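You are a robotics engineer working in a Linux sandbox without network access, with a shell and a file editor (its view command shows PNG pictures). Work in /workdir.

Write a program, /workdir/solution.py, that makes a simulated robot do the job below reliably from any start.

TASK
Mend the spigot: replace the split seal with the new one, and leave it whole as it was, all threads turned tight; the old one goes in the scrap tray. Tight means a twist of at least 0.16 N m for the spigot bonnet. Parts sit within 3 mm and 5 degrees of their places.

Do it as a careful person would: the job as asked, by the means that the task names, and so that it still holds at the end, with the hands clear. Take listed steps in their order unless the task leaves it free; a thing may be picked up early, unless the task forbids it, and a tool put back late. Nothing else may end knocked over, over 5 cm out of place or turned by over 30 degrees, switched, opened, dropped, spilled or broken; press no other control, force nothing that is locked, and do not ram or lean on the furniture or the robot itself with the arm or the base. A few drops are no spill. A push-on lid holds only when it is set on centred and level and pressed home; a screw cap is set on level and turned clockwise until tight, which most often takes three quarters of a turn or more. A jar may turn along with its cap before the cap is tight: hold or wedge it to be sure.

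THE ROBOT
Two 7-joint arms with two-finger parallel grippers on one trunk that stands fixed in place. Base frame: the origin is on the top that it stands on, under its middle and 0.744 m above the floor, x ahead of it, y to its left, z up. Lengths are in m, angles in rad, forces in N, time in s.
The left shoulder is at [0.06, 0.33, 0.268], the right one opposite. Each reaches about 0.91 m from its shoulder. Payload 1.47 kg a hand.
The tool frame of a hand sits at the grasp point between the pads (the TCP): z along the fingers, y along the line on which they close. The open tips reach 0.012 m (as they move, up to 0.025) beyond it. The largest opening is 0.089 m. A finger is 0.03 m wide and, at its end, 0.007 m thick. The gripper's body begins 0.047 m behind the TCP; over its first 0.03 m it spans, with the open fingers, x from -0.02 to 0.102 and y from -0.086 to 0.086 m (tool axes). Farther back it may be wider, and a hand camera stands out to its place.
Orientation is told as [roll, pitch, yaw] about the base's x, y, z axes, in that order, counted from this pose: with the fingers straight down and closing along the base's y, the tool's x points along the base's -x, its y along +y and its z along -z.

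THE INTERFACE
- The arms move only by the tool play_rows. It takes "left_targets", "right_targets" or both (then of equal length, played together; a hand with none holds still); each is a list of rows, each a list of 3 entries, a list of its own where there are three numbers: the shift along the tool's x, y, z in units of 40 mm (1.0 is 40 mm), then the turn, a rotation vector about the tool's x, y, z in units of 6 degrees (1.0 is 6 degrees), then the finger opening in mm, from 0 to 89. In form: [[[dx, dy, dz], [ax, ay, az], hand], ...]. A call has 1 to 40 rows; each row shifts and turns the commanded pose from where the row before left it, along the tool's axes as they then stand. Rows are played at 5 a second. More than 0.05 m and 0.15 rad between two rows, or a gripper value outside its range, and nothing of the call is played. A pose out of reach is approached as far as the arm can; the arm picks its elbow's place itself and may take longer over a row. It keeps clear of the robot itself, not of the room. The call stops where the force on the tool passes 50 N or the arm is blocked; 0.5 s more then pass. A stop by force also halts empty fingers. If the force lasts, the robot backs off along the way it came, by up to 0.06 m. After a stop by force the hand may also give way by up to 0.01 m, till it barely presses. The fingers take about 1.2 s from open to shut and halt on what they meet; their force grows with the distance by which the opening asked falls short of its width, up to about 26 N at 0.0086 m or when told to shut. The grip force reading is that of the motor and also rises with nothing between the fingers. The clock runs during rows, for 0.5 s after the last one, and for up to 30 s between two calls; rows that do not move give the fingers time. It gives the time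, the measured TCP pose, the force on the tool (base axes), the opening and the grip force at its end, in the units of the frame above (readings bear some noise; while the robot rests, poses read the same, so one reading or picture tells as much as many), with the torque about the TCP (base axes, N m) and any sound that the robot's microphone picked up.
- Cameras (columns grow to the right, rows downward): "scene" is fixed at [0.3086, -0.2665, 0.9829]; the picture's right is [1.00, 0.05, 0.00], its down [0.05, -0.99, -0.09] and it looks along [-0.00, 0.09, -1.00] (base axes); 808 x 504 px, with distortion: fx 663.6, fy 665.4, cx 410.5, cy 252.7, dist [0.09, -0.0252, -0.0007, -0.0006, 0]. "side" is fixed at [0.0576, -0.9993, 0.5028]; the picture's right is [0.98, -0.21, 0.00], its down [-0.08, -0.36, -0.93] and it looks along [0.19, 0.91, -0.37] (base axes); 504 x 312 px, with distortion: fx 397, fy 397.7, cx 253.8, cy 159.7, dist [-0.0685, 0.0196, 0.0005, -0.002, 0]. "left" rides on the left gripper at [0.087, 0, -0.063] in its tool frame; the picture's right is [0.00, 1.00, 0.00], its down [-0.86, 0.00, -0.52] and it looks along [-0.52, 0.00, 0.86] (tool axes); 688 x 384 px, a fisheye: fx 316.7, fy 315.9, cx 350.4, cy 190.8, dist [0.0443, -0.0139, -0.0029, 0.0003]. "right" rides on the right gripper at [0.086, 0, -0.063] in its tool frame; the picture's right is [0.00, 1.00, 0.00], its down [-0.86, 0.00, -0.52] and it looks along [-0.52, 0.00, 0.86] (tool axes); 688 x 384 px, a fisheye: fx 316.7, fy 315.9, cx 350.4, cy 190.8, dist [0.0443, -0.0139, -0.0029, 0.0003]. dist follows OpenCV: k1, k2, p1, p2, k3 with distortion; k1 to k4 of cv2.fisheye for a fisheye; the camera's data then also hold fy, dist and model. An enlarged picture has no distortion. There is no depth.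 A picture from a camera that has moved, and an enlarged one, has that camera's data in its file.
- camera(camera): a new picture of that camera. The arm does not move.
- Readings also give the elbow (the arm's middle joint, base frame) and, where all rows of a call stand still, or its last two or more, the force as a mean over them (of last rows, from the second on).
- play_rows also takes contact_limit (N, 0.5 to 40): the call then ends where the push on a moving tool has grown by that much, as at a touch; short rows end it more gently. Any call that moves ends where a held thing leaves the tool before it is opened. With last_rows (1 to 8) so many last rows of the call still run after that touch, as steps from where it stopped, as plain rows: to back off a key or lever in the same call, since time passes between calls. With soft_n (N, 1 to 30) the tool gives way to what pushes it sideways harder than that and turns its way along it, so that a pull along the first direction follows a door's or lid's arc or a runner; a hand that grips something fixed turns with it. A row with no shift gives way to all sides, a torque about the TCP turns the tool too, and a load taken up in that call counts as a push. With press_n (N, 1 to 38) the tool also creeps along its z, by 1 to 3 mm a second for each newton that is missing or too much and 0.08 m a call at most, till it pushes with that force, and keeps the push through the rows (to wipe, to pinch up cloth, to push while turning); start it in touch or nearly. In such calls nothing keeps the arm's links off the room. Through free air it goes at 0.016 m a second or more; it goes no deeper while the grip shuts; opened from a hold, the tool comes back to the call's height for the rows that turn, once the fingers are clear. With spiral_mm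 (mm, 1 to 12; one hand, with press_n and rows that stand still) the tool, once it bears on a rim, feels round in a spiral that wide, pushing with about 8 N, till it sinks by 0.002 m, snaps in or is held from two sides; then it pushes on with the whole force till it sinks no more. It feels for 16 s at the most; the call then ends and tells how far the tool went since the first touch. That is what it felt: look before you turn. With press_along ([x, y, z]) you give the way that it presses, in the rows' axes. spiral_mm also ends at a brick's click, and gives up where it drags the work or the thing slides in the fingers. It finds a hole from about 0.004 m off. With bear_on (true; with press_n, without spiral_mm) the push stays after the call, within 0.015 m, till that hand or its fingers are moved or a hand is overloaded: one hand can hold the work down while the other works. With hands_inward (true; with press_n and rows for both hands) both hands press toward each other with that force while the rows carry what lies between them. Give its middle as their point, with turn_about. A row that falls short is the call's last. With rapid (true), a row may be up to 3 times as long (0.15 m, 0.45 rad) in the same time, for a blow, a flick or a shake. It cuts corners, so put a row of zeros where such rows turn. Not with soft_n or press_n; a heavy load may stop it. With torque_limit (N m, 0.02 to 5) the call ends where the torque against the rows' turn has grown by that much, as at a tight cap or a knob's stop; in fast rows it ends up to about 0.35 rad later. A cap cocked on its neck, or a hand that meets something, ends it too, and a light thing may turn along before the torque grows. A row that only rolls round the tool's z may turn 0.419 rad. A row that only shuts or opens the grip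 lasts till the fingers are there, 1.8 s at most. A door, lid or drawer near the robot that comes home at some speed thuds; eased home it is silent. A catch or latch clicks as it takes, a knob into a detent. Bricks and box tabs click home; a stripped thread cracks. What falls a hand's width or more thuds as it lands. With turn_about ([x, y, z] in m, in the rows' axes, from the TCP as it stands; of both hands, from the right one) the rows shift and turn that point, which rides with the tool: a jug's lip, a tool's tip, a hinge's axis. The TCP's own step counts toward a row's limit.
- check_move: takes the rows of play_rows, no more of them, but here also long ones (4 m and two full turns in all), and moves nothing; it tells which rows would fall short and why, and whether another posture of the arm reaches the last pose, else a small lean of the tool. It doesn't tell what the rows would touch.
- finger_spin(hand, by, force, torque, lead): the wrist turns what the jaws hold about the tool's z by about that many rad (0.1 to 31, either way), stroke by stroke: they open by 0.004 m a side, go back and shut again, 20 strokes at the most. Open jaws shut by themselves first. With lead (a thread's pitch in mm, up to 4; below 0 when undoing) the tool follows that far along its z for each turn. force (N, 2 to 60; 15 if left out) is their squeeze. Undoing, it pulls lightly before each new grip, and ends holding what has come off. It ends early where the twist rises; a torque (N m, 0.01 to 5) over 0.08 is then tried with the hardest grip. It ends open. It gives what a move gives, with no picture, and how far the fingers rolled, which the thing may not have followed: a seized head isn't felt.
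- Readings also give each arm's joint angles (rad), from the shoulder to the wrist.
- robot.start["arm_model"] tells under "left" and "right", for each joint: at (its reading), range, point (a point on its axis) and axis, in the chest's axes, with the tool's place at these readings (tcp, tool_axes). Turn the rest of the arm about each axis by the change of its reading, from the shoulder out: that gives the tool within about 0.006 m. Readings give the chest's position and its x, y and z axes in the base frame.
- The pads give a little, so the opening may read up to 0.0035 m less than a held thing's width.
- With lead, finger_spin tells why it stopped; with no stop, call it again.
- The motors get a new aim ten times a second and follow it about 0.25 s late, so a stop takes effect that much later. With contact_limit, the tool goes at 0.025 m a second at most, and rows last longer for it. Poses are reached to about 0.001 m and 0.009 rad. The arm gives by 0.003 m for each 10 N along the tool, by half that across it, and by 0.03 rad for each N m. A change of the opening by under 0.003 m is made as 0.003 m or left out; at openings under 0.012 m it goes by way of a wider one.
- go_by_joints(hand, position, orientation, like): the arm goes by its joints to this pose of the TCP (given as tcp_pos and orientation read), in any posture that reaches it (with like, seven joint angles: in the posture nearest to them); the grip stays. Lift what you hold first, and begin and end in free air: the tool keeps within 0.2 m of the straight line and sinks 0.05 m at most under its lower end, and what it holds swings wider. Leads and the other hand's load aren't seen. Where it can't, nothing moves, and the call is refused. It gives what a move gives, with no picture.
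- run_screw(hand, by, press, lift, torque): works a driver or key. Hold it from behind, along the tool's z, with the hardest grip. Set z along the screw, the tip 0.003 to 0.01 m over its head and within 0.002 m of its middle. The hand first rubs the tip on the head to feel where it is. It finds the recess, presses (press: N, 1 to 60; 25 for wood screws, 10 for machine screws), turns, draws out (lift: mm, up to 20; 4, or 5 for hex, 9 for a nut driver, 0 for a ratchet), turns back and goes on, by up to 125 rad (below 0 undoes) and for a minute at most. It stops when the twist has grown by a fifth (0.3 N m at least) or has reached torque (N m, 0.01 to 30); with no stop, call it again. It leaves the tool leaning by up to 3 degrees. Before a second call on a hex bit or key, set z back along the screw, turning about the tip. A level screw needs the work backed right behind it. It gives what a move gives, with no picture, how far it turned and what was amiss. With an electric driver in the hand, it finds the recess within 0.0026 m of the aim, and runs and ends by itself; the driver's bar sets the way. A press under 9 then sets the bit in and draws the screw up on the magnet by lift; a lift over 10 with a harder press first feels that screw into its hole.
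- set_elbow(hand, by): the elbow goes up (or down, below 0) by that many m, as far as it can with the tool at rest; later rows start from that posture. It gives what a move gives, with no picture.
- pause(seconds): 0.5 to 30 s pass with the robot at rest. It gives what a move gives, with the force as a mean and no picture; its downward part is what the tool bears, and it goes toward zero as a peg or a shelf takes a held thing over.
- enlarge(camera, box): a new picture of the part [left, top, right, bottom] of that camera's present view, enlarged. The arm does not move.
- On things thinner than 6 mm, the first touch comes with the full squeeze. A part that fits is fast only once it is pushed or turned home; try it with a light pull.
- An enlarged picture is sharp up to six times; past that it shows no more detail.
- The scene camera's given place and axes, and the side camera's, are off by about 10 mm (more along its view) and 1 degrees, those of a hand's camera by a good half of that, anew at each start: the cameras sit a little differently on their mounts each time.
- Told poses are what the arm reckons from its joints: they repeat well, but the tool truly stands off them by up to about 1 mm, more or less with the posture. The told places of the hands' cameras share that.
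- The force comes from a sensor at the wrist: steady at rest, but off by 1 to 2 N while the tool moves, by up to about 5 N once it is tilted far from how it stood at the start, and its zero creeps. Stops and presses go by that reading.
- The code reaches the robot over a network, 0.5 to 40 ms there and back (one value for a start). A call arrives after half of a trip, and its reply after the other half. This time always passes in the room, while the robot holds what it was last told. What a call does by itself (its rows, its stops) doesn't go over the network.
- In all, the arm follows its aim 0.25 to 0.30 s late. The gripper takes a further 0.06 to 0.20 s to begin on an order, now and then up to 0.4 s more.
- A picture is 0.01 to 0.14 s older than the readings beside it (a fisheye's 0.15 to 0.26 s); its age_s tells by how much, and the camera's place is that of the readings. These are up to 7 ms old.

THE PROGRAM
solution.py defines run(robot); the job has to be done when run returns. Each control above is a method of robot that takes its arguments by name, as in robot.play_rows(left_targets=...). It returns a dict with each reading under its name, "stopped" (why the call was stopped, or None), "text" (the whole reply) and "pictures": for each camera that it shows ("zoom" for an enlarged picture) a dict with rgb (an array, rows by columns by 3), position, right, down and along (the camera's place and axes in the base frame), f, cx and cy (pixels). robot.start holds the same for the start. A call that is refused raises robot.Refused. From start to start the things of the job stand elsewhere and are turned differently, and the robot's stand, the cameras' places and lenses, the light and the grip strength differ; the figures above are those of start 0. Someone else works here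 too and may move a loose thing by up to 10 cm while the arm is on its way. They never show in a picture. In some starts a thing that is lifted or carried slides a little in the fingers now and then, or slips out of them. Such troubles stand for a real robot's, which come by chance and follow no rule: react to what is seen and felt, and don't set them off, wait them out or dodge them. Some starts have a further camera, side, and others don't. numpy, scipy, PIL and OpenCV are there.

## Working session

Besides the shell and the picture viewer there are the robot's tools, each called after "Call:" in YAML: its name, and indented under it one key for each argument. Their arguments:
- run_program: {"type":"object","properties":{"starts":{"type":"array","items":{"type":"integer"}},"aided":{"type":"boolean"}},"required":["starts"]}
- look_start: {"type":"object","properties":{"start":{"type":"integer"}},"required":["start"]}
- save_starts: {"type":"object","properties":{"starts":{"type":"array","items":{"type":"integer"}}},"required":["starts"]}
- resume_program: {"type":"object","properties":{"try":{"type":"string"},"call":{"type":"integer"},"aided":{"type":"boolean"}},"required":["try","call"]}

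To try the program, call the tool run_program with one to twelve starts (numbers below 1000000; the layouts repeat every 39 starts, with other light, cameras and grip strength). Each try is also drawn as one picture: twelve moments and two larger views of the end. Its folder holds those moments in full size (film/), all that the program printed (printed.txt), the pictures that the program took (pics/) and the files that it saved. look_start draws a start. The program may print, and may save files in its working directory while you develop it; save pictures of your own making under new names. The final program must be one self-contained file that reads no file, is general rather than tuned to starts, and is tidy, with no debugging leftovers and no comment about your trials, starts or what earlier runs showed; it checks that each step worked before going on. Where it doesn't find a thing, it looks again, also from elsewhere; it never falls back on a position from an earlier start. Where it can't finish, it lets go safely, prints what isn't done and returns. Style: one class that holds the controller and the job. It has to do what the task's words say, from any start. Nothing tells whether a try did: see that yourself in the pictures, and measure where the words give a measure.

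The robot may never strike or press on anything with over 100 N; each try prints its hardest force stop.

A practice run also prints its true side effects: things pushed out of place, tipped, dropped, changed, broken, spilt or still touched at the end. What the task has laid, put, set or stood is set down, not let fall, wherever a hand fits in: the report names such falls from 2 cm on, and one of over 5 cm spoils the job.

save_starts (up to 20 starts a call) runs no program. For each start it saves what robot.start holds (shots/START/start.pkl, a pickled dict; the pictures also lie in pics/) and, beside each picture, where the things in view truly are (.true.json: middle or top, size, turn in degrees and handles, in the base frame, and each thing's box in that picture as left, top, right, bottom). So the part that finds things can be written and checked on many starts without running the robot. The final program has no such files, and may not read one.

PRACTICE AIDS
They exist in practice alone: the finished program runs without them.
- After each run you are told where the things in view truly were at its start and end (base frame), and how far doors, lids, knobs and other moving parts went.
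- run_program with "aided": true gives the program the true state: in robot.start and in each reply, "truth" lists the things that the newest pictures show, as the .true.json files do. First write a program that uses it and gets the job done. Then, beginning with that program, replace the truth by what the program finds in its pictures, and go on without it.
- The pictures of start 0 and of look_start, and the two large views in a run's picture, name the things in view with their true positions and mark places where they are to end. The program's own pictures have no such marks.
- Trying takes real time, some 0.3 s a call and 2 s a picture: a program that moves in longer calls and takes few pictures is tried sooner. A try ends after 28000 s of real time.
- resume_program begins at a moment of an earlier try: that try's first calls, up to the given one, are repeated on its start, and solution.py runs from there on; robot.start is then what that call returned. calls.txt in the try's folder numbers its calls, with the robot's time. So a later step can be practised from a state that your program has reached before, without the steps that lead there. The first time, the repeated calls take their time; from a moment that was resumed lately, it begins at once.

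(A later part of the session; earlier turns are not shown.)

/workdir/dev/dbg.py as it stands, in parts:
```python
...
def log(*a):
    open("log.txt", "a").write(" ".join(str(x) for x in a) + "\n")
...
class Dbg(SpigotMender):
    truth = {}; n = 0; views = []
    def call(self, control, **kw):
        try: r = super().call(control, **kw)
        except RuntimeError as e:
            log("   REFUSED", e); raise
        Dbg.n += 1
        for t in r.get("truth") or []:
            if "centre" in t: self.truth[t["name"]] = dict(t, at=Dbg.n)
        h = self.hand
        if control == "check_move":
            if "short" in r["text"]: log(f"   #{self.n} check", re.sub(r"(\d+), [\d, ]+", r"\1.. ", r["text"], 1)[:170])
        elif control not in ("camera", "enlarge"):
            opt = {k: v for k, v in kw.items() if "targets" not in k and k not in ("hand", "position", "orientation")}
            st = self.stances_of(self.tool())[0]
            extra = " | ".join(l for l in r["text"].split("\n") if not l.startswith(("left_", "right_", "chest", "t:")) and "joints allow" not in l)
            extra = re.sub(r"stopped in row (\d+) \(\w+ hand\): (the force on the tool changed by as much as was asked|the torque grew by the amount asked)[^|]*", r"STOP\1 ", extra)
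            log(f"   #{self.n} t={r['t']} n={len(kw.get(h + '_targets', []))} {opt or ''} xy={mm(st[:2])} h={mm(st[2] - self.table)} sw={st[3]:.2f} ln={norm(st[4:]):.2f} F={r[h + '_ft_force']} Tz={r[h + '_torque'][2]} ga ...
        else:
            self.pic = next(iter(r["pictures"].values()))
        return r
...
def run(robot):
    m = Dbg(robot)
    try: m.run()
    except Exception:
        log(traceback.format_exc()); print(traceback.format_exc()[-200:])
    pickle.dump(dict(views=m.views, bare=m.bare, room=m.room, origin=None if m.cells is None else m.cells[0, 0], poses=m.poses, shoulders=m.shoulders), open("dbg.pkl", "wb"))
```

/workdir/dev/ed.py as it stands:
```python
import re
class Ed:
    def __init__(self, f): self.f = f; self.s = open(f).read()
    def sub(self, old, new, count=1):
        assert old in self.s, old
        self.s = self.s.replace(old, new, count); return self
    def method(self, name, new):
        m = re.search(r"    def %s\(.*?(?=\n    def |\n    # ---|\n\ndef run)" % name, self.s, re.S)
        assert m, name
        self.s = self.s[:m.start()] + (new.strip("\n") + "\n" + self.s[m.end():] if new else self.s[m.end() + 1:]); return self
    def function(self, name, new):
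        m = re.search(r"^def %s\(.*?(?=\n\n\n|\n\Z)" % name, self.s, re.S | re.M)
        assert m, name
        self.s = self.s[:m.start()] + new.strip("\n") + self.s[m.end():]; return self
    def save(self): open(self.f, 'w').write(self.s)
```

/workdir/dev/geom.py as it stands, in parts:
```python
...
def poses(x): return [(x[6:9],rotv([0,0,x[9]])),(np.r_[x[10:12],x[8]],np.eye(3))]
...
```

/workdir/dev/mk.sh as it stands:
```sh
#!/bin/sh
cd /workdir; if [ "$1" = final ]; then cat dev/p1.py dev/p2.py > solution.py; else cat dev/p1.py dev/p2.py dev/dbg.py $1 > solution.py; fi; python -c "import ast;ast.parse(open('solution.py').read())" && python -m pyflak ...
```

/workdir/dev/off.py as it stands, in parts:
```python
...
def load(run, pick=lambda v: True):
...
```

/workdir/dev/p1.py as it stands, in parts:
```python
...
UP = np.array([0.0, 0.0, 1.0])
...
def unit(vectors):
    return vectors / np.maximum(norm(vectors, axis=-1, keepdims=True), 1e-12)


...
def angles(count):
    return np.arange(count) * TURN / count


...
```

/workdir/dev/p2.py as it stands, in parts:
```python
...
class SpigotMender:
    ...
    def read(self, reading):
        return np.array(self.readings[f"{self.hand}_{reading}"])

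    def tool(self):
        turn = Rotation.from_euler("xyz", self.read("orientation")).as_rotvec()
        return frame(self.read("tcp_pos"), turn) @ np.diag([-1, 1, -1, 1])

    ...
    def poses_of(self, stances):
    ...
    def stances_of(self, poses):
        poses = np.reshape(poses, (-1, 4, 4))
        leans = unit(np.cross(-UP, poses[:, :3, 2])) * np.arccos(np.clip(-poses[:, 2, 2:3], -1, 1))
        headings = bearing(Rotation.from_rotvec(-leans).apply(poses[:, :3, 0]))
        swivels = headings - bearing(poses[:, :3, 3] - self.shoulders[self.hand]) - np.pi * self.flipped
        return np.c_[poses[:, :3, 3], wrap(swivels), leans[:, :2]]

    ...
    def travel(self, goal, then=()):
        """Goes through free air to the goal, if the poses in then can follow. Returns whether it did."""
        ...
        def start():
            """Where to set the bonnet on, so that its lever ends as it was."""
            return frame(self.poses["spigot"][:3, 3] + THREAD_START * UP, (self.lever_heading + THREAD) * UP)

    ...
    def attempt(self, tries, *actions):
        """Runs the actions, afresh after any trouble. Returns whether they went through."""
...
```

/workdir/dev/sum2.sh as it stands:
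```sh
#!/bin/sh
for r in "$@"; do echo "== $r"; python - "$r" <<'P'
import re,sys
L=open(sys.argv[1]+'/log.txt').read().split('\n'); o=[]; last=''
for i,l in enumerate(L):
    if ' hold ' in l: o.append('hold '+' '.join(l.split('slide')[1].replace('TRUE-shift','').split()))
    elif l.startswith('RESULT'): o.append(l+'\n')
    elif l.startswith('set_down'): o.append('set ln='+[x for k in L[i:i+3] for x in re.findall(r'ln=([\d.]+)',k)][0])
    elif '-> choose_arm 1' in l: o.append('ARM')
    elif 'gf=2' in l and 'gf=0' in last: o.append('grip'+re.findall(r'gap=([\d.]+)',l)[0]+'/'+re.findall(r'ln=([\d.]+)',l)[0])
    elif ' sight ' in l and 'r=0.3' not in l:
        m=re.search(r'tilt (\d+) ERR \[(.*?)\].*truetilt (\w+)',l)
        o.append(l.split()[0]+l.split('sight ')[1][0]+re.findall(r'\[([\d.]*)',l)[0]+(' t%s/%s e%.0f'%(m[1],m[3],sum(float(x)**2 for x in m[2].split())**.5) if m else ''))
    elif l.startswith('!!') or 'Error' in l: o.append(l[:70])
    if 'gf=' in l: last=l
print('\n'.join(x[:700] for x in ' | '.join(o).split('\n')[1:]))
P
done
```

```bash
cd /workdir && dev/sum2.sh runs/032*
```

```text
== runs/032_start0
 | #111b0.93 t106/106 e2 | #115b0.99 t106/106 e1 | grip38.4/0.35 | set ln=0.01 | #131b0.84 t105/106 e2 | #135b0.97 t106/106 e1 | grip38.4/1.04 | set ln=0.54 | #151b0.93 t0/0 e1 | #155b0.9 t0/0 e1 | grip39.6/0.00 | hold -0.0 [-0.2 0.2 0.2] tilt 0 | RESULT 1 True 55
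 | #169b0.96 t100/100 e1 | #174b0.92 t100/100 e1 | grip63.2/1.05 | set ln=0.00 | #190b0.9 t107/106 e1 | #194b0.98 t107/106 e2 | grip38.4/0.53 | set ln=0.00 | #210b0.88 t106/106 e2 | #214b0.99 t107/106 e1 | grip38.8/0.53 | set ln=0.00 | #230b0.88 t106/106 e2 | #234b0.99 t107/106 e1 | grip38.8/0.52 | set ln=0.00 | #250b0.88 t106/106 e2 | #254b0.87 t106/106 e1 | #258b0.99 t107/106 e1 | grip38.8/0.52 | set ln=0.00 | #274b0.88 t106/106 e2 | #278b0.99 t107/106 e1 | grip38.8/0.52 | set ln=0.01 | #294b0.88 t106/106 e2 | #298b0.99 t107/106 e1 | grip38.8/0.52 | set ln=0.00 | #314b0.89 t106/106 e2 | #318b0.99 t107/106 e1 | grip38.8/0.52 | set ln=0.01 | #334b0.88 t106/106 e2 | #338b0.86 t107/106 e1 | #3
 | #376b0.91 t106/106 e1 | #380b0.93 t106/106 e1 | grip38.4/0.87 | set ln=0.73 | #396b0.88 t0/0 e1 | #400b0.96 t0/0 e1 | grip39.9/0.00 | hold -0.0 [-0.1 0.4 0.5] tilt 0 | RESULT 3 True 35
 | #414b0.85 t111/111 e2 | #418b0.98 t111/111 e1 | grip39.9/1.05 | set ln=0.63 | #434b0.92 t0/0 e1 | #438b0.86 t0/0 e1 | grip39.6/0.01 | hold -0.0 [ 0.3 -0.5 0. ] tilt 0 | RESULT 4 True 35
 | #452b0.9 t106/106 e1 | #456b0.97 t106/106 e2 | grip38.4/0.52 | set ln=0.00 | #472b0.97 t110/110 e1 | #476b0.91 t110/110 e1 | !! pick_up stopped in row 5 (left hand): the arm was blocked; the comm | #483b0.84 t110/110 e1 | #486b0.91 t110/110 e1 | grip39.9/1.04 | set ln=0.61 | #502b0.98 t0/0 e1 | #506b0.99 t0/0 e1 | grip39.9/0.00 | hold 0.0 [0.6 0.7 0.3] tilt 0 | RESULT 5 True 65
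 | set ln=0.01
== runs/032_start13
 | #92b0.88 t117/117 e2 | #97b0.96 t117/117 e4 | !! pick_up the hand touched something on its way down | #104b0.89 t116/117 e2 | #109b0.99 t117/117 e4 | !! pick_up the hand touched something on its way down | #116b0.86 t116/117 e2 | #121b0.98 t117/117 e4 | !! pick_up the hand touched something on its way down | #128b0.86 t117/117 e2 | #133b0.98 t117/117 e4 | !! pick_up the hand touched something on its way down | RESULT 1 False 48

== runs/032_start22
 | #90b0.41 t99/9 e26 | #91b0.31 t0/9 e4 | #95b0.45 t0/9 e5 | #96b0.22 t115/9 e247 | #97b0.2 t115/9 e247 | #101b0.54 t0/9 e4 | #102b0.54 t0/9 e4 | #106b0.38 t0/9 e6 | #107b0.43 t0/9 e219 | #111b0.18 t111/9 e255 | #115b0.44 t0/9 e5 | #116b0.42 t0/9 e5 | #120b0.37 t100/9 e14 | #121b0.21 t0/9 e230 | #125b0.55 t108/9 e20 | #126b0.55 t0/9 e5 | #130b0.22 t0/9 e272 | #134b0.66 t110/9 e23 | #135b0.64 t116/9 e23 | #140b0.19 t98/9 e366 | #144b0.25 t112/9 e334 | !! locate the bonnet is nowhere to be seen | #148b0.55 t0/9 e7 | #149b0.34 t111/9 e266 | #153b0.34 t110/9 e18 | #154b0.19 t104/9 e236 | #158b0.53 t0/9 e7 | #159b0.53 t0/9 e4 | #163b0.62 t122/9 e28 | #164b0.62 t122/9 e28 | #168b0.48 t0/9 e6 | #1

== runs/032_start26
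 | #99b0.92 t106/106 e1 | #103b0.96 t105/106 e1 | grip38.4/0.18 | set ln=0.00 | #119b0.94 t105/106 e1 | #123b0.99 t106/106 e1 | grip38.8/0.70 | set ln=0.00 | #139b0.77 t105/106 e2 | #143b0.92 t105/106 e1 | grip38.4/0.52 | set ln=0.01 | #159b0.73 t105/106 e1 | #163b0.77 t105/106 e2 | grip38.8/0.70 | set ln=0.00 | #179b0.87 t117/110 e2 | #183b0.81 t117/110 e2 | #187b0.94 t110/110 e1 | #190b0.94 t110/110 e1 | grip40.0/0.70 | set ln=0.00 | #206b0.79 t105/106 e2 | #210b0.98 t106/106 e1 | grip38.4/0.70 | set ln=0.00 | #226b0.75 t105/106 e2 | #230b0.86 t105/106 e2 | grip38.8/0.52 | set ln=0.00 | #246b0.91 t110/110 e1 | #250b0.93 t110/110 e1 | grip39.6/0.53 | set ln=0.00 | #266b0.93 t110/110 e0 | #2
```

```bash
cd /workdir && cat > tmp/mv.py <<'E'
import pickle,sys,re,numpy as np
for r in sys.argv[1:]:
    d=pickle.load(open(r+'/dbg.pkl','rb')); last={}; L=open(r+'/log.txt').read().split('\n')
    for v in d['views']:
        for k,t in v['truth'].items():
            if k in ('spigot bonnet','new seal','split seal','valve ball','letter tile'): continue
            c=np.array(t['centre']); key=(k,*[q[1] for q in last if q[0]==k and np.linalg.norm(last[q][0]-c)<0.12][:1])
            if len(key)==1: key=(k,len(last))
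            if key in last and np.linalg.norm(last[key][0]-c)>0.0035:
                print(r,k,last[key][1],'->',v['n'],last[key][0],c)
                o=[l for l in L if (m:=re.match(r'   #(\d+) t=',l)) and last[key][1]-2<int(m[1])<v['n']]
                for l in o[:9]: print(re.sub(r" t=\S+| Tz.*?gap| gf=\S+",' ',l)[:130])
            last[key]=c,v['n']
E
python tmp/mv.py runs/032*; grep -B3 "arm was blocked" runs/032_start*/log.txt | grep '#' | cut -c1-190;  grep -m1 -B4 "touched" runs/032_start13/log.txt | cut -c1-190
```

```text
runs/032_start0 leaflet 349 -> 357 [ 0.498 -0.128  0.129] [ 0.502 -0.133  0.129]
   #348  n=24  xy=[179.4 -98.4] h=115.6 sw=-1.06 ln=1.35 F=[1.3, 4.4, 1.9] =38.8  
   #350  n=17 {'contact_limit': 6} xy=[179.6 -99.1] h=42.8 sw=-1.06 ln=1.34 F=[1.0, 4.3, 1.2] =38.8  
   #351  n=21 {'contact_limit': 3} xy=[179.3 -99.4] h=34.5 sw=-1.06 ln=1.34 F=[0.7, 4.5, 3.7] =38.8  STOP8 
   #352  n=3  xy=[179.3 -99.5] h=34.4 sw=-1.06 ln=1.34 F=[0.6, 4.5, 2.1] =55.3  
   #354  n=12  xy=[179.9 -98.2] h=175.8 sw=-1.06 ln=1.34 F=[1.2, 4.3, 1.5] =55.3  
   #356  n=16  xy=[ 171.3 -108.4] h=200.3 sw=-1.40 ln=0.00 F=[0.0, 0.3, 0.4] =55.3  
runs/032_start0 leaflet 456 -> 463 [ 0.502 -0.133  0.129] [ 0.51  -0.14   0.129]
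   #455  n=33  xy=[302.3 -40.5] h=114.7 sw=-1.71 ln=0.53 F=[0.5, 1.8, 1.4] =59.7  
   #457  n=19 {'contact_limit': 6} xy=[303.2 -39.8] h=32.2 sw=-1.72 ln=0.52 F=[-0.4, 0.9, 2.7] =59.7  the left forearm leant on so
   #458  n=3  xy=[303.4 -39.8] h=32.0 sw=-1.72 ln=0.52 F=[0.8, 1.4, 2.4] =38.4  
   #460  n=12  xy=[302.8 -39.8] h=175.1 sw=-1.72 ln=0.52 F=[0.4, 1.8, 1.7] =38.4  
   #462  n=10  xy=[ 171.3 -108. ] h=129.8 sw=-1.75 ln=0.00 F=[0.4, 0.9, 0.8] =38.4  
runs/032_start0 leaflet 472 -> 476 [ 0.51  -0.14   0.129] [ 0.523 -0.13   0.129]
   #473  n=3  xy=[ 150.5 -109.6] h=200.2 sw=-1.75 ln=0.00 F=[0.3, 0.5, 0.6] =60.0  
   #475  n=11  xy=[ 207.6 -108.5] h=111.8 sw=-1.81 ln=1.05 F=[1.8, 2.7, 3.0] =60.0  
runs/032_start0 leaflet 476 -> 482 [ 0.523 -0.13   0.129] [ 0.526 -0.128  0.129]
   #475  n=11  xy=[ 207.6 -108.5] h=111.8 sw=-1.81 ln=1.05 F=[1.8, 2.7, 3.0] =60.0  
   #477  n=19 {'contact_limit': 6} xy=[ 207.5 -108.7] h=96.9 sw=-1.80 ln=1.05 F=[1.2, 3.0, 3.1] =60.0  the left forearm leant on s
   #479  n=8  xy=[ 207.7 -108.8] h=175.7 sw=-1.81 ln=1.04 F=[1.3, 2.7, 2.9] =60.0  stops so far: 1
   #481  n=11  xy=[ 174.7 -111.3] h=200.9 sw=-1.75 ln=0.00 F=[0.5, 1.1, 0.7] =60.0  stops so far: 1
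runs/032_start0 leaflet 486 -> 493 [ 0.526 -0.128  0.129] [ 0.542 -0.122  0.129]
   #485  n=11  xy=[ 207.3 -108.1] h=111.6 sw=-1.80 ln=1.04 F=[1.6, 2.6, 3.2] =60.0  stops so far: 1
   #487  n=19 {'contact_limit': 6} xy=[ 209.1 -108. ] h=28.4 sw=-1.81 ln=1.04 F=[1.5, 2.7, 3.0] =60.0  the left forearm leant on s
   #488  n=3  xy=[ 209.2 -108.1] h=28.5 sw=-1.81 ln=1.04 F=[1.6, 2.6, 3.2] =39.9  stops so far: 1
   #490  n=12  xy=[ 209.2 -108. ] h=174.9 sw=-1.81 ln=1.04 F=[1.3, 2.8, 2.6] =39.9  stops so far: 1
   #492  n=16  xy=[ 165.3 -108.2] h=129.1 sw=-1.81 ln=0.61 F=[0.5, 1.1, -0.3] =39.9  stops so far: 1
runs/032_start13 scrap tray 83 -> 91 [0.226 0.002 0.009] [0.23  0.006 0.009]
   #82  n=12  xy=[ 138.8 -126.6] h=175.2 sw=2.04 ln=0.00 F=[-0.8, 0.2, -0.3] =39.6  
   #85  n=8  xy=[ 176.  -156.2] h=94.2 sw=2.09 ln=0.52 F=[-0.9, 0.5, -0.3] =39.3  
   #86  n=3  xy=[ 175.9 -156.1] h=94.2 sw=2.09 ln=0.52 F=[-1.0, 0.5, 0.1] =55.2  
   #88  n=8  xy=[ 175.6 -156.5] h=175.1 sw=2.09 ln=0.52 F=[-0.3, -0.2, -0.2] =55.2  
   #90  n=7  xy=[ 176.2 -156.5] h=200.7 sw=2.10 ln=0.00 F=[-0.9, 0.1, -0.2] =55.5  
runs/032_start26 leaflet 290 -> 294 [ 0.491 -0.146  0.129] [ 0.524 -0.13   0.129]
   #291  n=3  xy=[252.6 -41.1] h=200.4 sw=-1.40 ln=0.00 F=[0.2, 0.1, -0.2] =60.0  
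   #293  n=11  xy=[291.4 -15.6] h=113.1 sw=-1.39 ln=0.88 F=[0.3, 0.0, -0.1] =60.0  
runs/032_start26 leaflet 294 -> 301 [ 0.524 -0.13   0.129] [ 0.533 -0.128  0.129]
   #293  n=11  xy=[291.4 -15.6] h=113.1 sw=-1.39 ln=0.88 F=[0.3, 0.0, -0.1] =60.0  
   #295  n=19 {'contact_limit': 6} xy=[291.5 -15.6] h=84.5 sw=-1.39 ln=0.88 F=[-0.4, 0.0, -0.2] =60.0  the left forearm leant on s
   #297  n=9  xy=[291.6 -16.5] h=175.1 sw=-1.39 ln=0.88 F=[0.4, -0.1, 0.0] =60.0  stops so far: 1
   #300  n=19  xy=[268.8 -38.7] h=200.5 sw=-2.45 ln=0.00 F=[-0.2, 0.1, -0.1] =60.0  stops so far: 1
runs/032_start0/log.txt-   #473 t=732.2 n=3  xy=[ 150.5 -109.6] h=200.2 sw=-1.75 ln=0.00 F=[0.3, 0.5, 0.6] Tz=-0.01 gap=60.0 gf=0.0 
runs/032_start0/log.txt-   #475 t=735.0 n=11  xy=[ 207.6 -108.5] h=111.8 sw=-1.81 ln=1.05 F=[1.8, 2.7, 3.0] Tz=0.3 gap=60.0 gf=0.1 
runs/032_start0/log.txt-   #476 sight bonnet r=0.038 [0.91] [ 174.8 -111.4   23. ] tilt 110 ERR [ 0.9 -0.7  0.6] yaw -91 truetilt 110 0.0s
runs/032_start0/log.txt:   #477 t=736.5 n=19 {'contact_limit': 6} xy=[ 207.5 -108.7] h=96.9 sw=-1.80 ln=1.05 F=[1.2, 3.0, 3.1] Tz=0.36 gap=60.0 gf=0.1 the left forearm leant on something, up
runs/032_start26/log.txt-   #291 t=457.1 n=3  xy=[252.6 -41.1] h=200.4 sw=-1.40 ln=0.00 F=[0.2, 0.1, -0.2] Tz=0.0 gap=60.0 gf=0.0 
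runs/032_start26/log.txt-   #293 t=460.0 n=11  xy=[291.4 -15.6] h=113.1 sw=-1.39 ln=0.88 F=[0.3, 0.0, -0.1] Tz=0.0 gap=60.0 gf=0.0 
runs/032_start26/log.txt-   #294 sight bonnet r=0.038 [0.91] [268.8 -38.7  20.5] tilt 105 ERR [0.1 0.4 0.5] yaw -133 truetilt 106 0.0s
runs/032_start26/log.txt:   #295 t=462.1 n=19 {'contact_limit': 6} xy=[291.5 -15.6] h=84.5 sw=-1.39 ln=0.88 F=[-0.4, 0.0, -0.2] Tz=0.04 gap=60.0 gf=0.0 the left forearm leant on something, u
   #94 t=134.7 n=3  xy=[ 176.2 -156.6] h=200.5 sw=2.10 ln=0.00 F=[-0.9, 0.5, 0.0] Tz=0.0 gap=81.3 gf=0.1 
   #96 t=142.8 n=38  xy=[184.2 -57.1] h=112.0 sw=-1.40 ln=1.04 F=[-0.1, 0.8, -0.5] Tz=0.03 gap=81.6 gf=0.2 
   #97 sight bonnet r=0.038 [0.96] [182.6 -86.6  26.8] tilt 117 ERR [2.3 2.  1.9] yaw -91 truetilt 117 0.0s
   #98 t=147.1 n=19 {'contact_limit': 6} xy=[186.2 -56.3] h=32.3 sw=-1.41 ln=1.05 F=[0.0, 0.4, -0.1] Tz=-0.01 gap=81.6 gf=0.0 STOP18 
!! pick_up the hand touched something on its way down
```

```bash
cd /workdir && grep -h "leant" runs/0*/log.txt | sed 's/.*the \(left\|right\) //' | cut -c1-150 | head -5; grep -l "leant" runs/0*/log.txt; sed -n '295,296p' runs/032_start26/calls.txt | cut -c1-300; ls runs/032_start26/film; python - <<'E'
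import pickle,glob
s=pickle.load(open(sorted(glob.glob('/workdir/shots/*/start.pkl'))[0],'rb'))
print(s['arm_model']['left'])
E
```

```text
upper arm leant on something, up to 11 N
upper arm leant on something, up to 8 N
upper arm leant on something, up to 14 N
upper arm leant on something, up to 10 N
upper arm leant on something, up to 7 N
runs/020_start17/log.txt
runs/021_start17/log.txt
runs/032_start0/log.txt
runs/032_start26/log.txt
295 462.1 s play_rows
296 462.1 s check_move
00_0s.png
01_27s.png
02_52s.png
03_79s.png
04_107s.png
05_137s.png
06_161s.png
07_205s.png
08_258s.png
09_322s.png
10_400s.png
11_493s.png
{'at': [0.86603, -0.04224, 0.09669, 1.54758, 0.00401, 1.63555, -2.17904], 'range': [[-3.05433, 3.05433], [-2.02458, 2.05949], [-3.05433, 3.05433], [-0.05236, 3.15905], [-3.05433, 3.05433], [-1.65806, 3.10669], [-3.05433, 3.05433]], 'point': [[0.06, 0.33, 0.0], [0.06, 0.33, 0.0], [0.052, 0.3394, 0.2928], [0.082, 0.2964, 0.295], [0.2741, 0.0198, 0.3946], [0.2741, 0.0198, 0.3946], [0.3175, -0.0426, 0.2977]], 'axis': [[0.0, 0.0, -1.0], [0.7617, 0.6479, 0.0], [0.0273, -0.0321, -0.9991], [0.8206, 0.5715, 0.0041], [-0.57, 0.819, -0.0652], [0.8208, 0.5712, 0.0001], [-0.0004, 0.0004, 1.0]], 'slides': [False, False, False, False, False, False, False], 'tcp': [0.3176, -0.0427, 0.1479], 'tool_axes': [[-1.0, 0.0002, -0.0004], [0.0002, 1.0, -0.0004], [0.0004, -0.0004, -1.0]]}
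```

View /workdir/runs/032_start0/film.png

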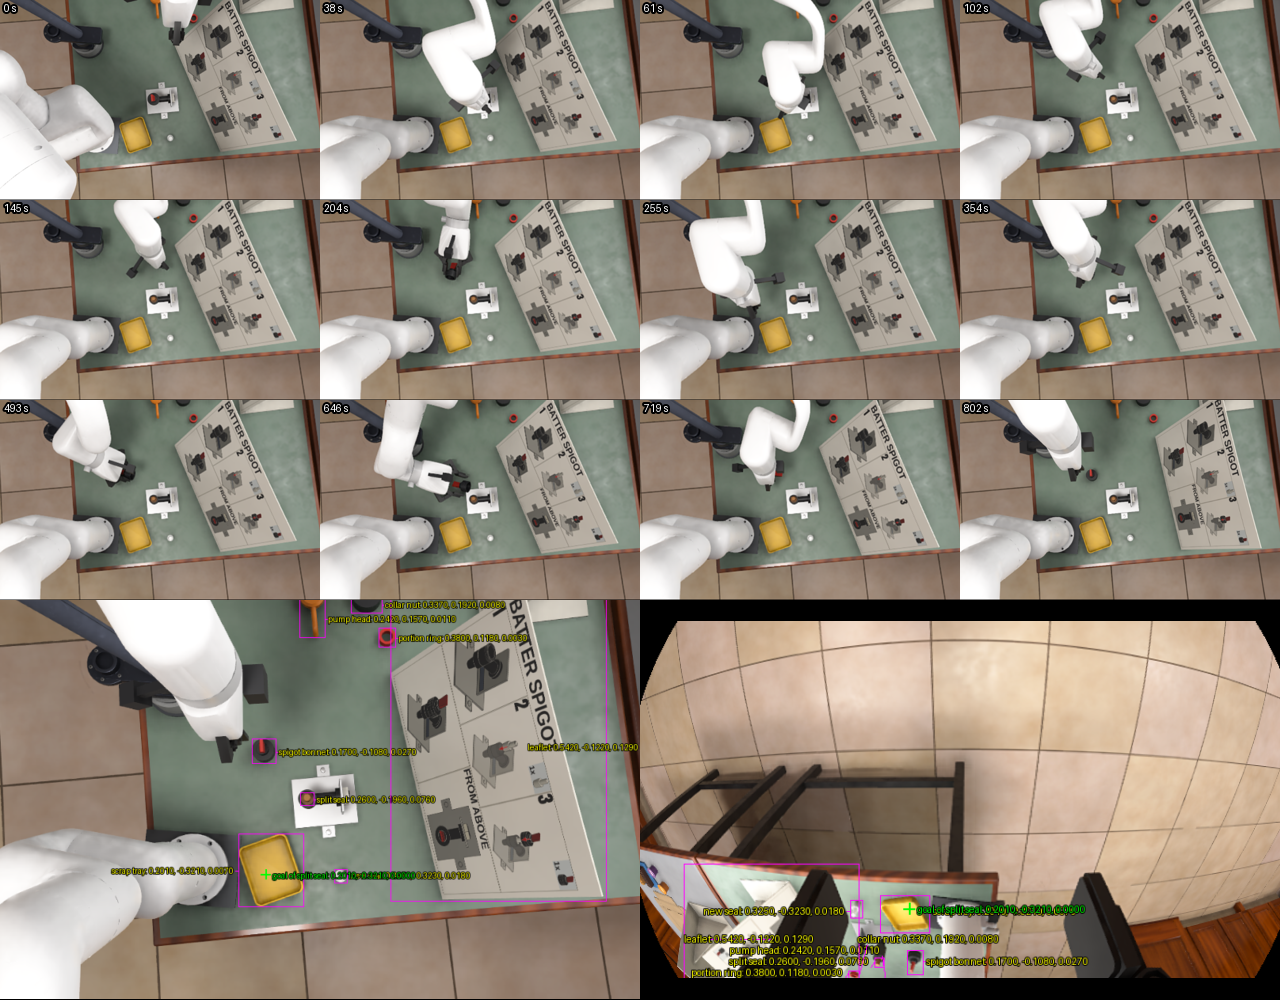

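```bash
cd /workdir && grep "leant\|SPIGOT\|like" runs/021_start17/log.txt | sed 's/F=.*gf=[0-9.]*//' | cut -c1-170; python tmp/mv.py runs/021_start17 | grep leaflet; python tmp/mv.py runs/02[3-9]* runs/030* | grep runs/
```

```text
   #8 t=8.9 n=5  xy=[499.3 852.4] h=188.2 sw=2.43 ln=0.17  the left upper arm leant on something, up to 10 N
   #12 t=15.4 n=29  xy=[503.5 842.8] h=189.0 sw=-0.70 ln=0.17  the left upper arm leant on something, up to 7 N
   SPIGOT [512.8 854.3  -4.1] ERR [-0.2  0.3 -1.1] yaw 90 truetilt 0 mount [-0.7  2.8 -4. ] left False
   #219 t=335.0 n=4  xy=[511.9 853.1] h=228.0 sw=0.34 ln=0.00  the left upper arm leant on something, up to 5 N
```

View /workdir/runs/021_start17/film.png

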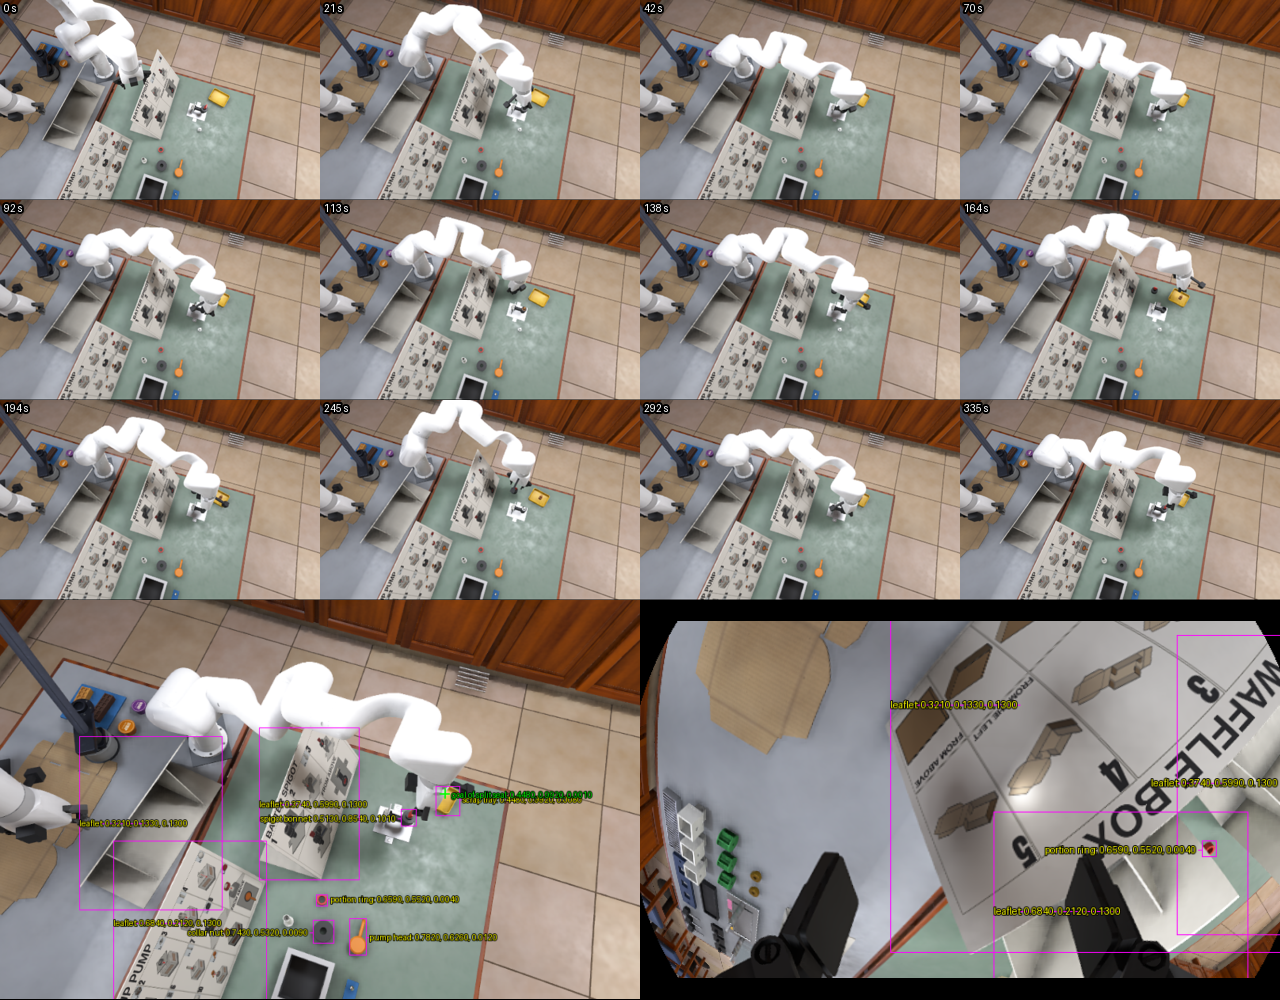

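```bash
cd /workdir && python - <<'E'
import sys; sys.path.insert(0,'dev')
from ed import Ed
Ed('dev/dbg.py').sub('''            st = self.stances_of(self.tool())[0]
''','''            st = self.stances_of(self.tool())[0]
            self.arms.append(dict(n=self.n, hand=h, flipped=self.flipped, tool=self.tool(), elbow=r[h + "_elbow"], joints=r[h + "_joint angles"], leant="leant" in r["text"]))
''').sub("views = []\n","views = []; arms = []\n").sub("dict(views=m.views,","dict(arms=m.arms, views=m.views,").save()
E
cat > dev/h_elbow.py <<'E'

def _run(self):
    if not self.attempt(3, self.survey): return
    sp = self.poses["spigot"][:3, 3]
    if sp[1] > 0.3: return
    for p in ([0.2, -0.08, 0.26],):
        for a in angles(8):
            for ln in (0.5, 1.0):
                ok = self.travel(self.poses_of([*p, 0, ln * np.cos(a), ln * np.sin(a)])[0])
            self.travel(self.poses_of([*p, 0, 0, 0])[0])
    r = self.call("set_elbow", hand=self.hand, by=0.2)
    self.travel(self.poses_of([0.25, -0.15, 0.2, 0, 0, 0])[0])
Dbg.run = _run
E
dev/mk.sh dev/h_elbow.py
```

```text
1471 solution.py
```

Call:
run_program:
  starts: [17,20]
  aided: true

```text
start 17: the program ran to its end; ended at 22 s after 22 calls; force stops 0; side effects: none; picture: runs/033_start17/film.png
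truly, at the start (base frame, m): new seal middle [0.61, 0.804, 0.019], turned -143.0 degrees; spigot bonnet middle [0.513, 0.854, 0.101], turned 146.0 degrees; scrap tray top [0.448, 0.992, 0.001], turned -48.0 degrees; leaflet middle [0.297, 0.119, 0.13], turned -34.0 degrees; leaflet middle [0.374, 0.599, 0.13], turned 147.0 degrees; leaflet middle [0.684, 0.212, 0.13], turned 146.0 degrees; pump plunger middle [0.691, 0.446, 0.049], turned 146.0 degrees; portion ring middle [0.659, 0.552, 0.004], turned 146.0 degrees
truly, at the end (base frame, m): new seal middle [0.61, 0.804, 0.019], turned -143.0 degrees; spigot bonnet middle [0.513, 0.854, 0.101], turned 146.0 degrees; scrap tray top [0.448, 0.992, 0.001], turned -48.0 degrees; leaflet middle [0.317, 0.133, 0.13], turned -40.0 degrees; leaflet middle [0.374, 0.599, 0.13], turned 147.0 degrees; portion ring middle [0.659, 0.552, 0.004], turned 146.0 degrees; scrap tray middle [0.448, 0.992, 0.008], turned 132.0 degrees; pump head middle [0.782, 0.626, 0.012], turned -124.0 degrees; collar nut middle [0.743, 0.532, 0.009], turned 146.0 degrees; pump plunger middle [0.691, 0.446, 0.049], turned 146.0 degrees; leaflet middle [0.684, 0.212, 0.13], turned 146.0 degrees; valve ball middle [0.898, 0.566, 0.01], turned 146.0 degrees

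start 20: the program ran to its end; ended at 81 s after 74 calls; force stops 0; side effects: none; picture: runs/033_start20/film.png
truly, at the start (base frame, m): new seal middle [0.234, -0.289, 0.02], turned 48.0 degrees; spigot bonnet middle [0.246, -0.185, 0.102], turned -88.0 degrees; scrap tray top [0.21, -0.01, 0.003], turned 73.0 degrees; scrap tray middle [0.21, -0.01, 0.01], turned -107.0 degrees; portion ring middle [0.406, 0.111, 0.006], turned -88.0 degrees; leaflet middle [0.611, -0.174, 0.132], turned -88.0 degrees; pump head middle [0.275, 0.167, 0.014], turned 2.0 degrees; collar nut middle [0.374, 0.19, 0.01], turned -88.0 degrees
truly, at the end (base frame, m): new seal middle [0.234, -0.289, 0.02], turned 48.0 degrees; spigot bonnet middle [0.246, -0.185, 0.102], turned -88.0 degrees; scrap tray top [0.21, -0.01, 0.003], turned 73.0 degrees; scrap tray middle [0.21, -0.01, 0.01], turned -107.0 degrees; portion ring middle [0.406, 0.111, 0.006], turned -88.0 degrees; leaflet middle [0.611, -0.174, 0.132], turned -88.0 degrees; pump head middle [0.275, 0.167, 0.014], turned 2.0 degrees; collar nut middle [0.374, 0.19, 0.01], turned -88.0 degrees; pump plunger middle [0.474, 0.198, 0.051], turned -88.0 degrees
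```

```bash
cd /workdir && cat > tmp/el.py <<'E'
exec(open('/workdir/dev/off.py').read())
np.set_printoptions(precision=2)
for r in sys.argv[1:]:
    d=pickle.load(open(r+'/dbg.pkl','rb')); print(r)
    for a in d['arms']:
        S=d['shoulders'][a['hand']]; T=a['tool']; al=T[:3,2]; w=T[:3,3]-0.247*al-S
        out=unit(w-al*(w@al)); w6=w+(0.076 if a['flipped'] else -0.076)*out
        u=unit(w6); up=unit(UP-u*u[2]); e=np.array(a['elbow'])-S
        print(a['n'],T[:3,3],al,'swing %.0f'%np.degrees(np.arctan2(e@np.cross(u,up),e@up)),'ez %.2f'%a['elbow'][2],np.array(a['joints'][:6]),'LEANT'*a['leant'])
E
python tmp/el.py runs/033* | tr -s ' '
```

```text
runs/033_start17
1 [0.37 0.5 0.32] [ 0. 0. -1.] swing -1 ez 0.56 [-0.44 -0.44 -0.04 2.19 -0.02 1.4 ] 
3 [0.48 0.83 0.29] [ 0.17 -0. -0.99] swing 11 ez 0.49 [-0.74 0.57 -0.28 1.14 0.29 1.36] LEANT
8 [0.5 0.85 0.19] [ 0.17 0. -0.99] swing 13 ez 0.46 [-0.75 0.72 -0.27 1.18 0.34 1.18] LEANT
12 [0.5 0.84 0.19] [ 0.12 0.12 -0.99] swing -9 ez 0.47 [-1.02 0.63 0.23 1.34 -0.14 1.02] 
16 [0.5 0.85 0.19] [ 0.17 0. -0.99] swing -23 ez 0.45 [-1.24 0.76 0.53 1.18 -0.26 1.17] 
20 [0.57 0.78 0.19] [ 0.17 -0. -0.99] swing -24 ez 0.45 [-1.11 0.76 0.56 1.19 -0.29 1.15] 
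runs/033_start20
1 [ 0.14 -0.84 0.39] [-0. 0. -1.] swing 4 ez 0.55 [ 1.48 -0.19 -2.85 1.35 -0.05 1.61] 
2 [ 0.32 -0.05 0.38] [ 0. 0. -1.] swing 0 ez 0.56 [ 0.96 -0.06 0.02 1.66 0. 1.54] 
4 [ 0.24 -0.19 0.29] [-0. -0. -1.] swing -3 ez 0.54 [ 1.09 0.25 0.17 1.56 -0.04 1.34] 
9 [ 0.24 -0.18 0.19] [-0. -0. -1.] swing -3 ez 0.53 [ 1.06 0.28 0.18 1.8 -0.05 1.06] 
13 [ 0.24 -0.18 0.19] [-0. -0. -1.] swing 4 ez 0.54 [ 1.42 0.29 -0.21 1.8 0.07 1.06] 
17 [ 0.24 -0.18 0.19] [ 0. 0. -1.] swing 0 ez 0.53 [ 1.24 0.28 -0.01 1.8 0. 1.06] 
21 [ 0.23 -0.29 0.2 ] [ 0. 0. -1.] swing -2 ez 0.47 [ 1.28 0.65 0.04 1.21 -0.02 1.28] 
25 [ 0.2 -0.08 0.26] [ 0. 0.48 -0.88] swing 0 ez 0.54 [ 1.37 0.27 -0.07 1.6 -0.11 1.76] 
27 [ 0.2 -0.08 0.26] [ 0. 0.84 -0.54] swing 0 ez 0.45 [ 1.43 0.76 -0.11 1.01 -0.2 2.34] 
29 [ 0.2 -0.08 0.26] [-0. 0. -1.] swing -1 ez 0.56 [ 1.34 -0.14 -0.09 2.1 -0.01 1.19] 
31 [ 0.2 -0.08 0.26] [-0.34 0.34 -0.88] swing 3 ez 0.54 [ 1.26 0.25 -0.14 1.62 0.2 1.74] 
33 [ 0.2 -0.08 0.26] [-0.59 0.59 -0.54] swing 11 ez 0.45 [ 1.16 0.71 -0.15 1.09 0.37 2.31] 
35 [ 0.2 -0.08 0.26] [-0. 0. -1.] swing -1 ez 0.57 [ 1.37 -0.14 -0.12 2.09 -0.02 1.19] 
37 [ 0.2 -0.08 0.26] [-0.47 0. -0.88] swing 2 ez 0.56 [ 1.26 0.05 -0.25 1.91 0.43 1.47] 
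39 [ 0.2 -0.08 0.26] [-0.84 -0.01 -0.54] swing 9 ez 0.53 [ 1.13 0.33 -0.34 1.73 0.78 1.88] 
41 [ 0.2 -0.08 0.26] [-0. -0. -1.] swing -1 ez 0.56 [ 1.38 -0.14 -0.13 2.1 -0.02 1.18] 
43 [ 0.2 -0.08 0.26] [-0.34 -0.34 -0.88] swing -7 ez 0.56 [ 1.43 -0.26 -0.37 2.29 0.46 1. ] 
45 [ 0.2 -0.08 0.26] [-0.6 -0.59 -0.54] swing -8 ez 0.56 [ 1.46 -0.22 -0.62 2.38 1.01 1.13] 
47 [ 0.2 -0.08 0.26] [ 0. 0. -1.] swing -1 ez 0.56 [ 1.39 -0.14 -0.14 2.1 -0.02 1.18] 
49 [ 0.2 -0.08 0.26] [-0. -0.47 -0.88] swing -8 ez 0.55 [ 1.45 -0.46 -0.26 2.55 0.12 0.58] 
51 [ 0.2 -0.08 0.26] [-0. -0.84 -0.54] swing -30 ez 0.52 [ 1.95 -0.7 -0.74 2.9 0.37 -0.17] 
53 [ 0.2 -0.08 0.26] [ 0. -0. -1.] swing -1 ez 0.57 [ 1.33 -0.14 -0.09 2.11 -0.01 1.18] 
55 [ 0.2 -0.08 0.26] [ 0.34 -0.34 -0.88] swing 3 ez 0.56 [ 1.25 -0.42 0.07 2.52 -0.37 0.64] 
57 [ 0.2 -0.08 0.26] [ 0.59 -0.59 -0.54] swing 26 ez 0.53 [ 0.61 -0.65 0.6 2.75 -1.19 0.07] 
59 [ 0.2 -0.08 0.26] [-0. -0. -1.] swing -1 ez 0.56 [ 1.37 -0.14 -0.12 2.1 -0.01 1.18] 
61 [ 0.2 -0.08 0.26] [ 0.48 -0. -0.88] swing 1 ez 0.57 [ 1.37 -0.19 0.09 2.23 -0.54 1.11] 
63 [ 0.2 -0.08 0.26] [ 0.84 -0. -0.54] swing 1 ez 0.56 [ 1.39 -0.1 0.3 2.28 -1.01 1.32] 
65 [ 0.2 -0.08 0.26] [ 0. 0. -1.] swing -1 ez 0.56 [ 1.38 -0.14 -0.12 2.1 -0.02 1.18] 
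67 [ 0.2 -0.08 0.26] [ 0.34 0.33 -0.88] swing -1 ez 0.56 [ 1.45 0.08 0.01 1.87 -0.39 1.52] 
69 [ 0.2 -0.08 0.26] [ 0.59 0.6 -0.54] swing -4 ez 0.52 [ 1.57 0.39 0.04 1.63 -0.66 1.92] 
71 [ 0.2 -0.08 0.26] [ 0. -0. -1.] swing -1 ez 0.57 [ 1.31 -0.14 -0.07 2.11 -0.01 1.18] 
72 [ 0.2 -0.08 0.26] [ 0. -0. -1.] swing -1 ez 0.57 [ 1.31 -0.14 -0.07 2.1 -0.01 1.18] 
74 [ 0.25 -0.15 0.2 ] [-0. -0. -1.] swing 1 ez 0.55 [ 1.27 0.18 -0.08 1.91 0.02 1.05] 
```

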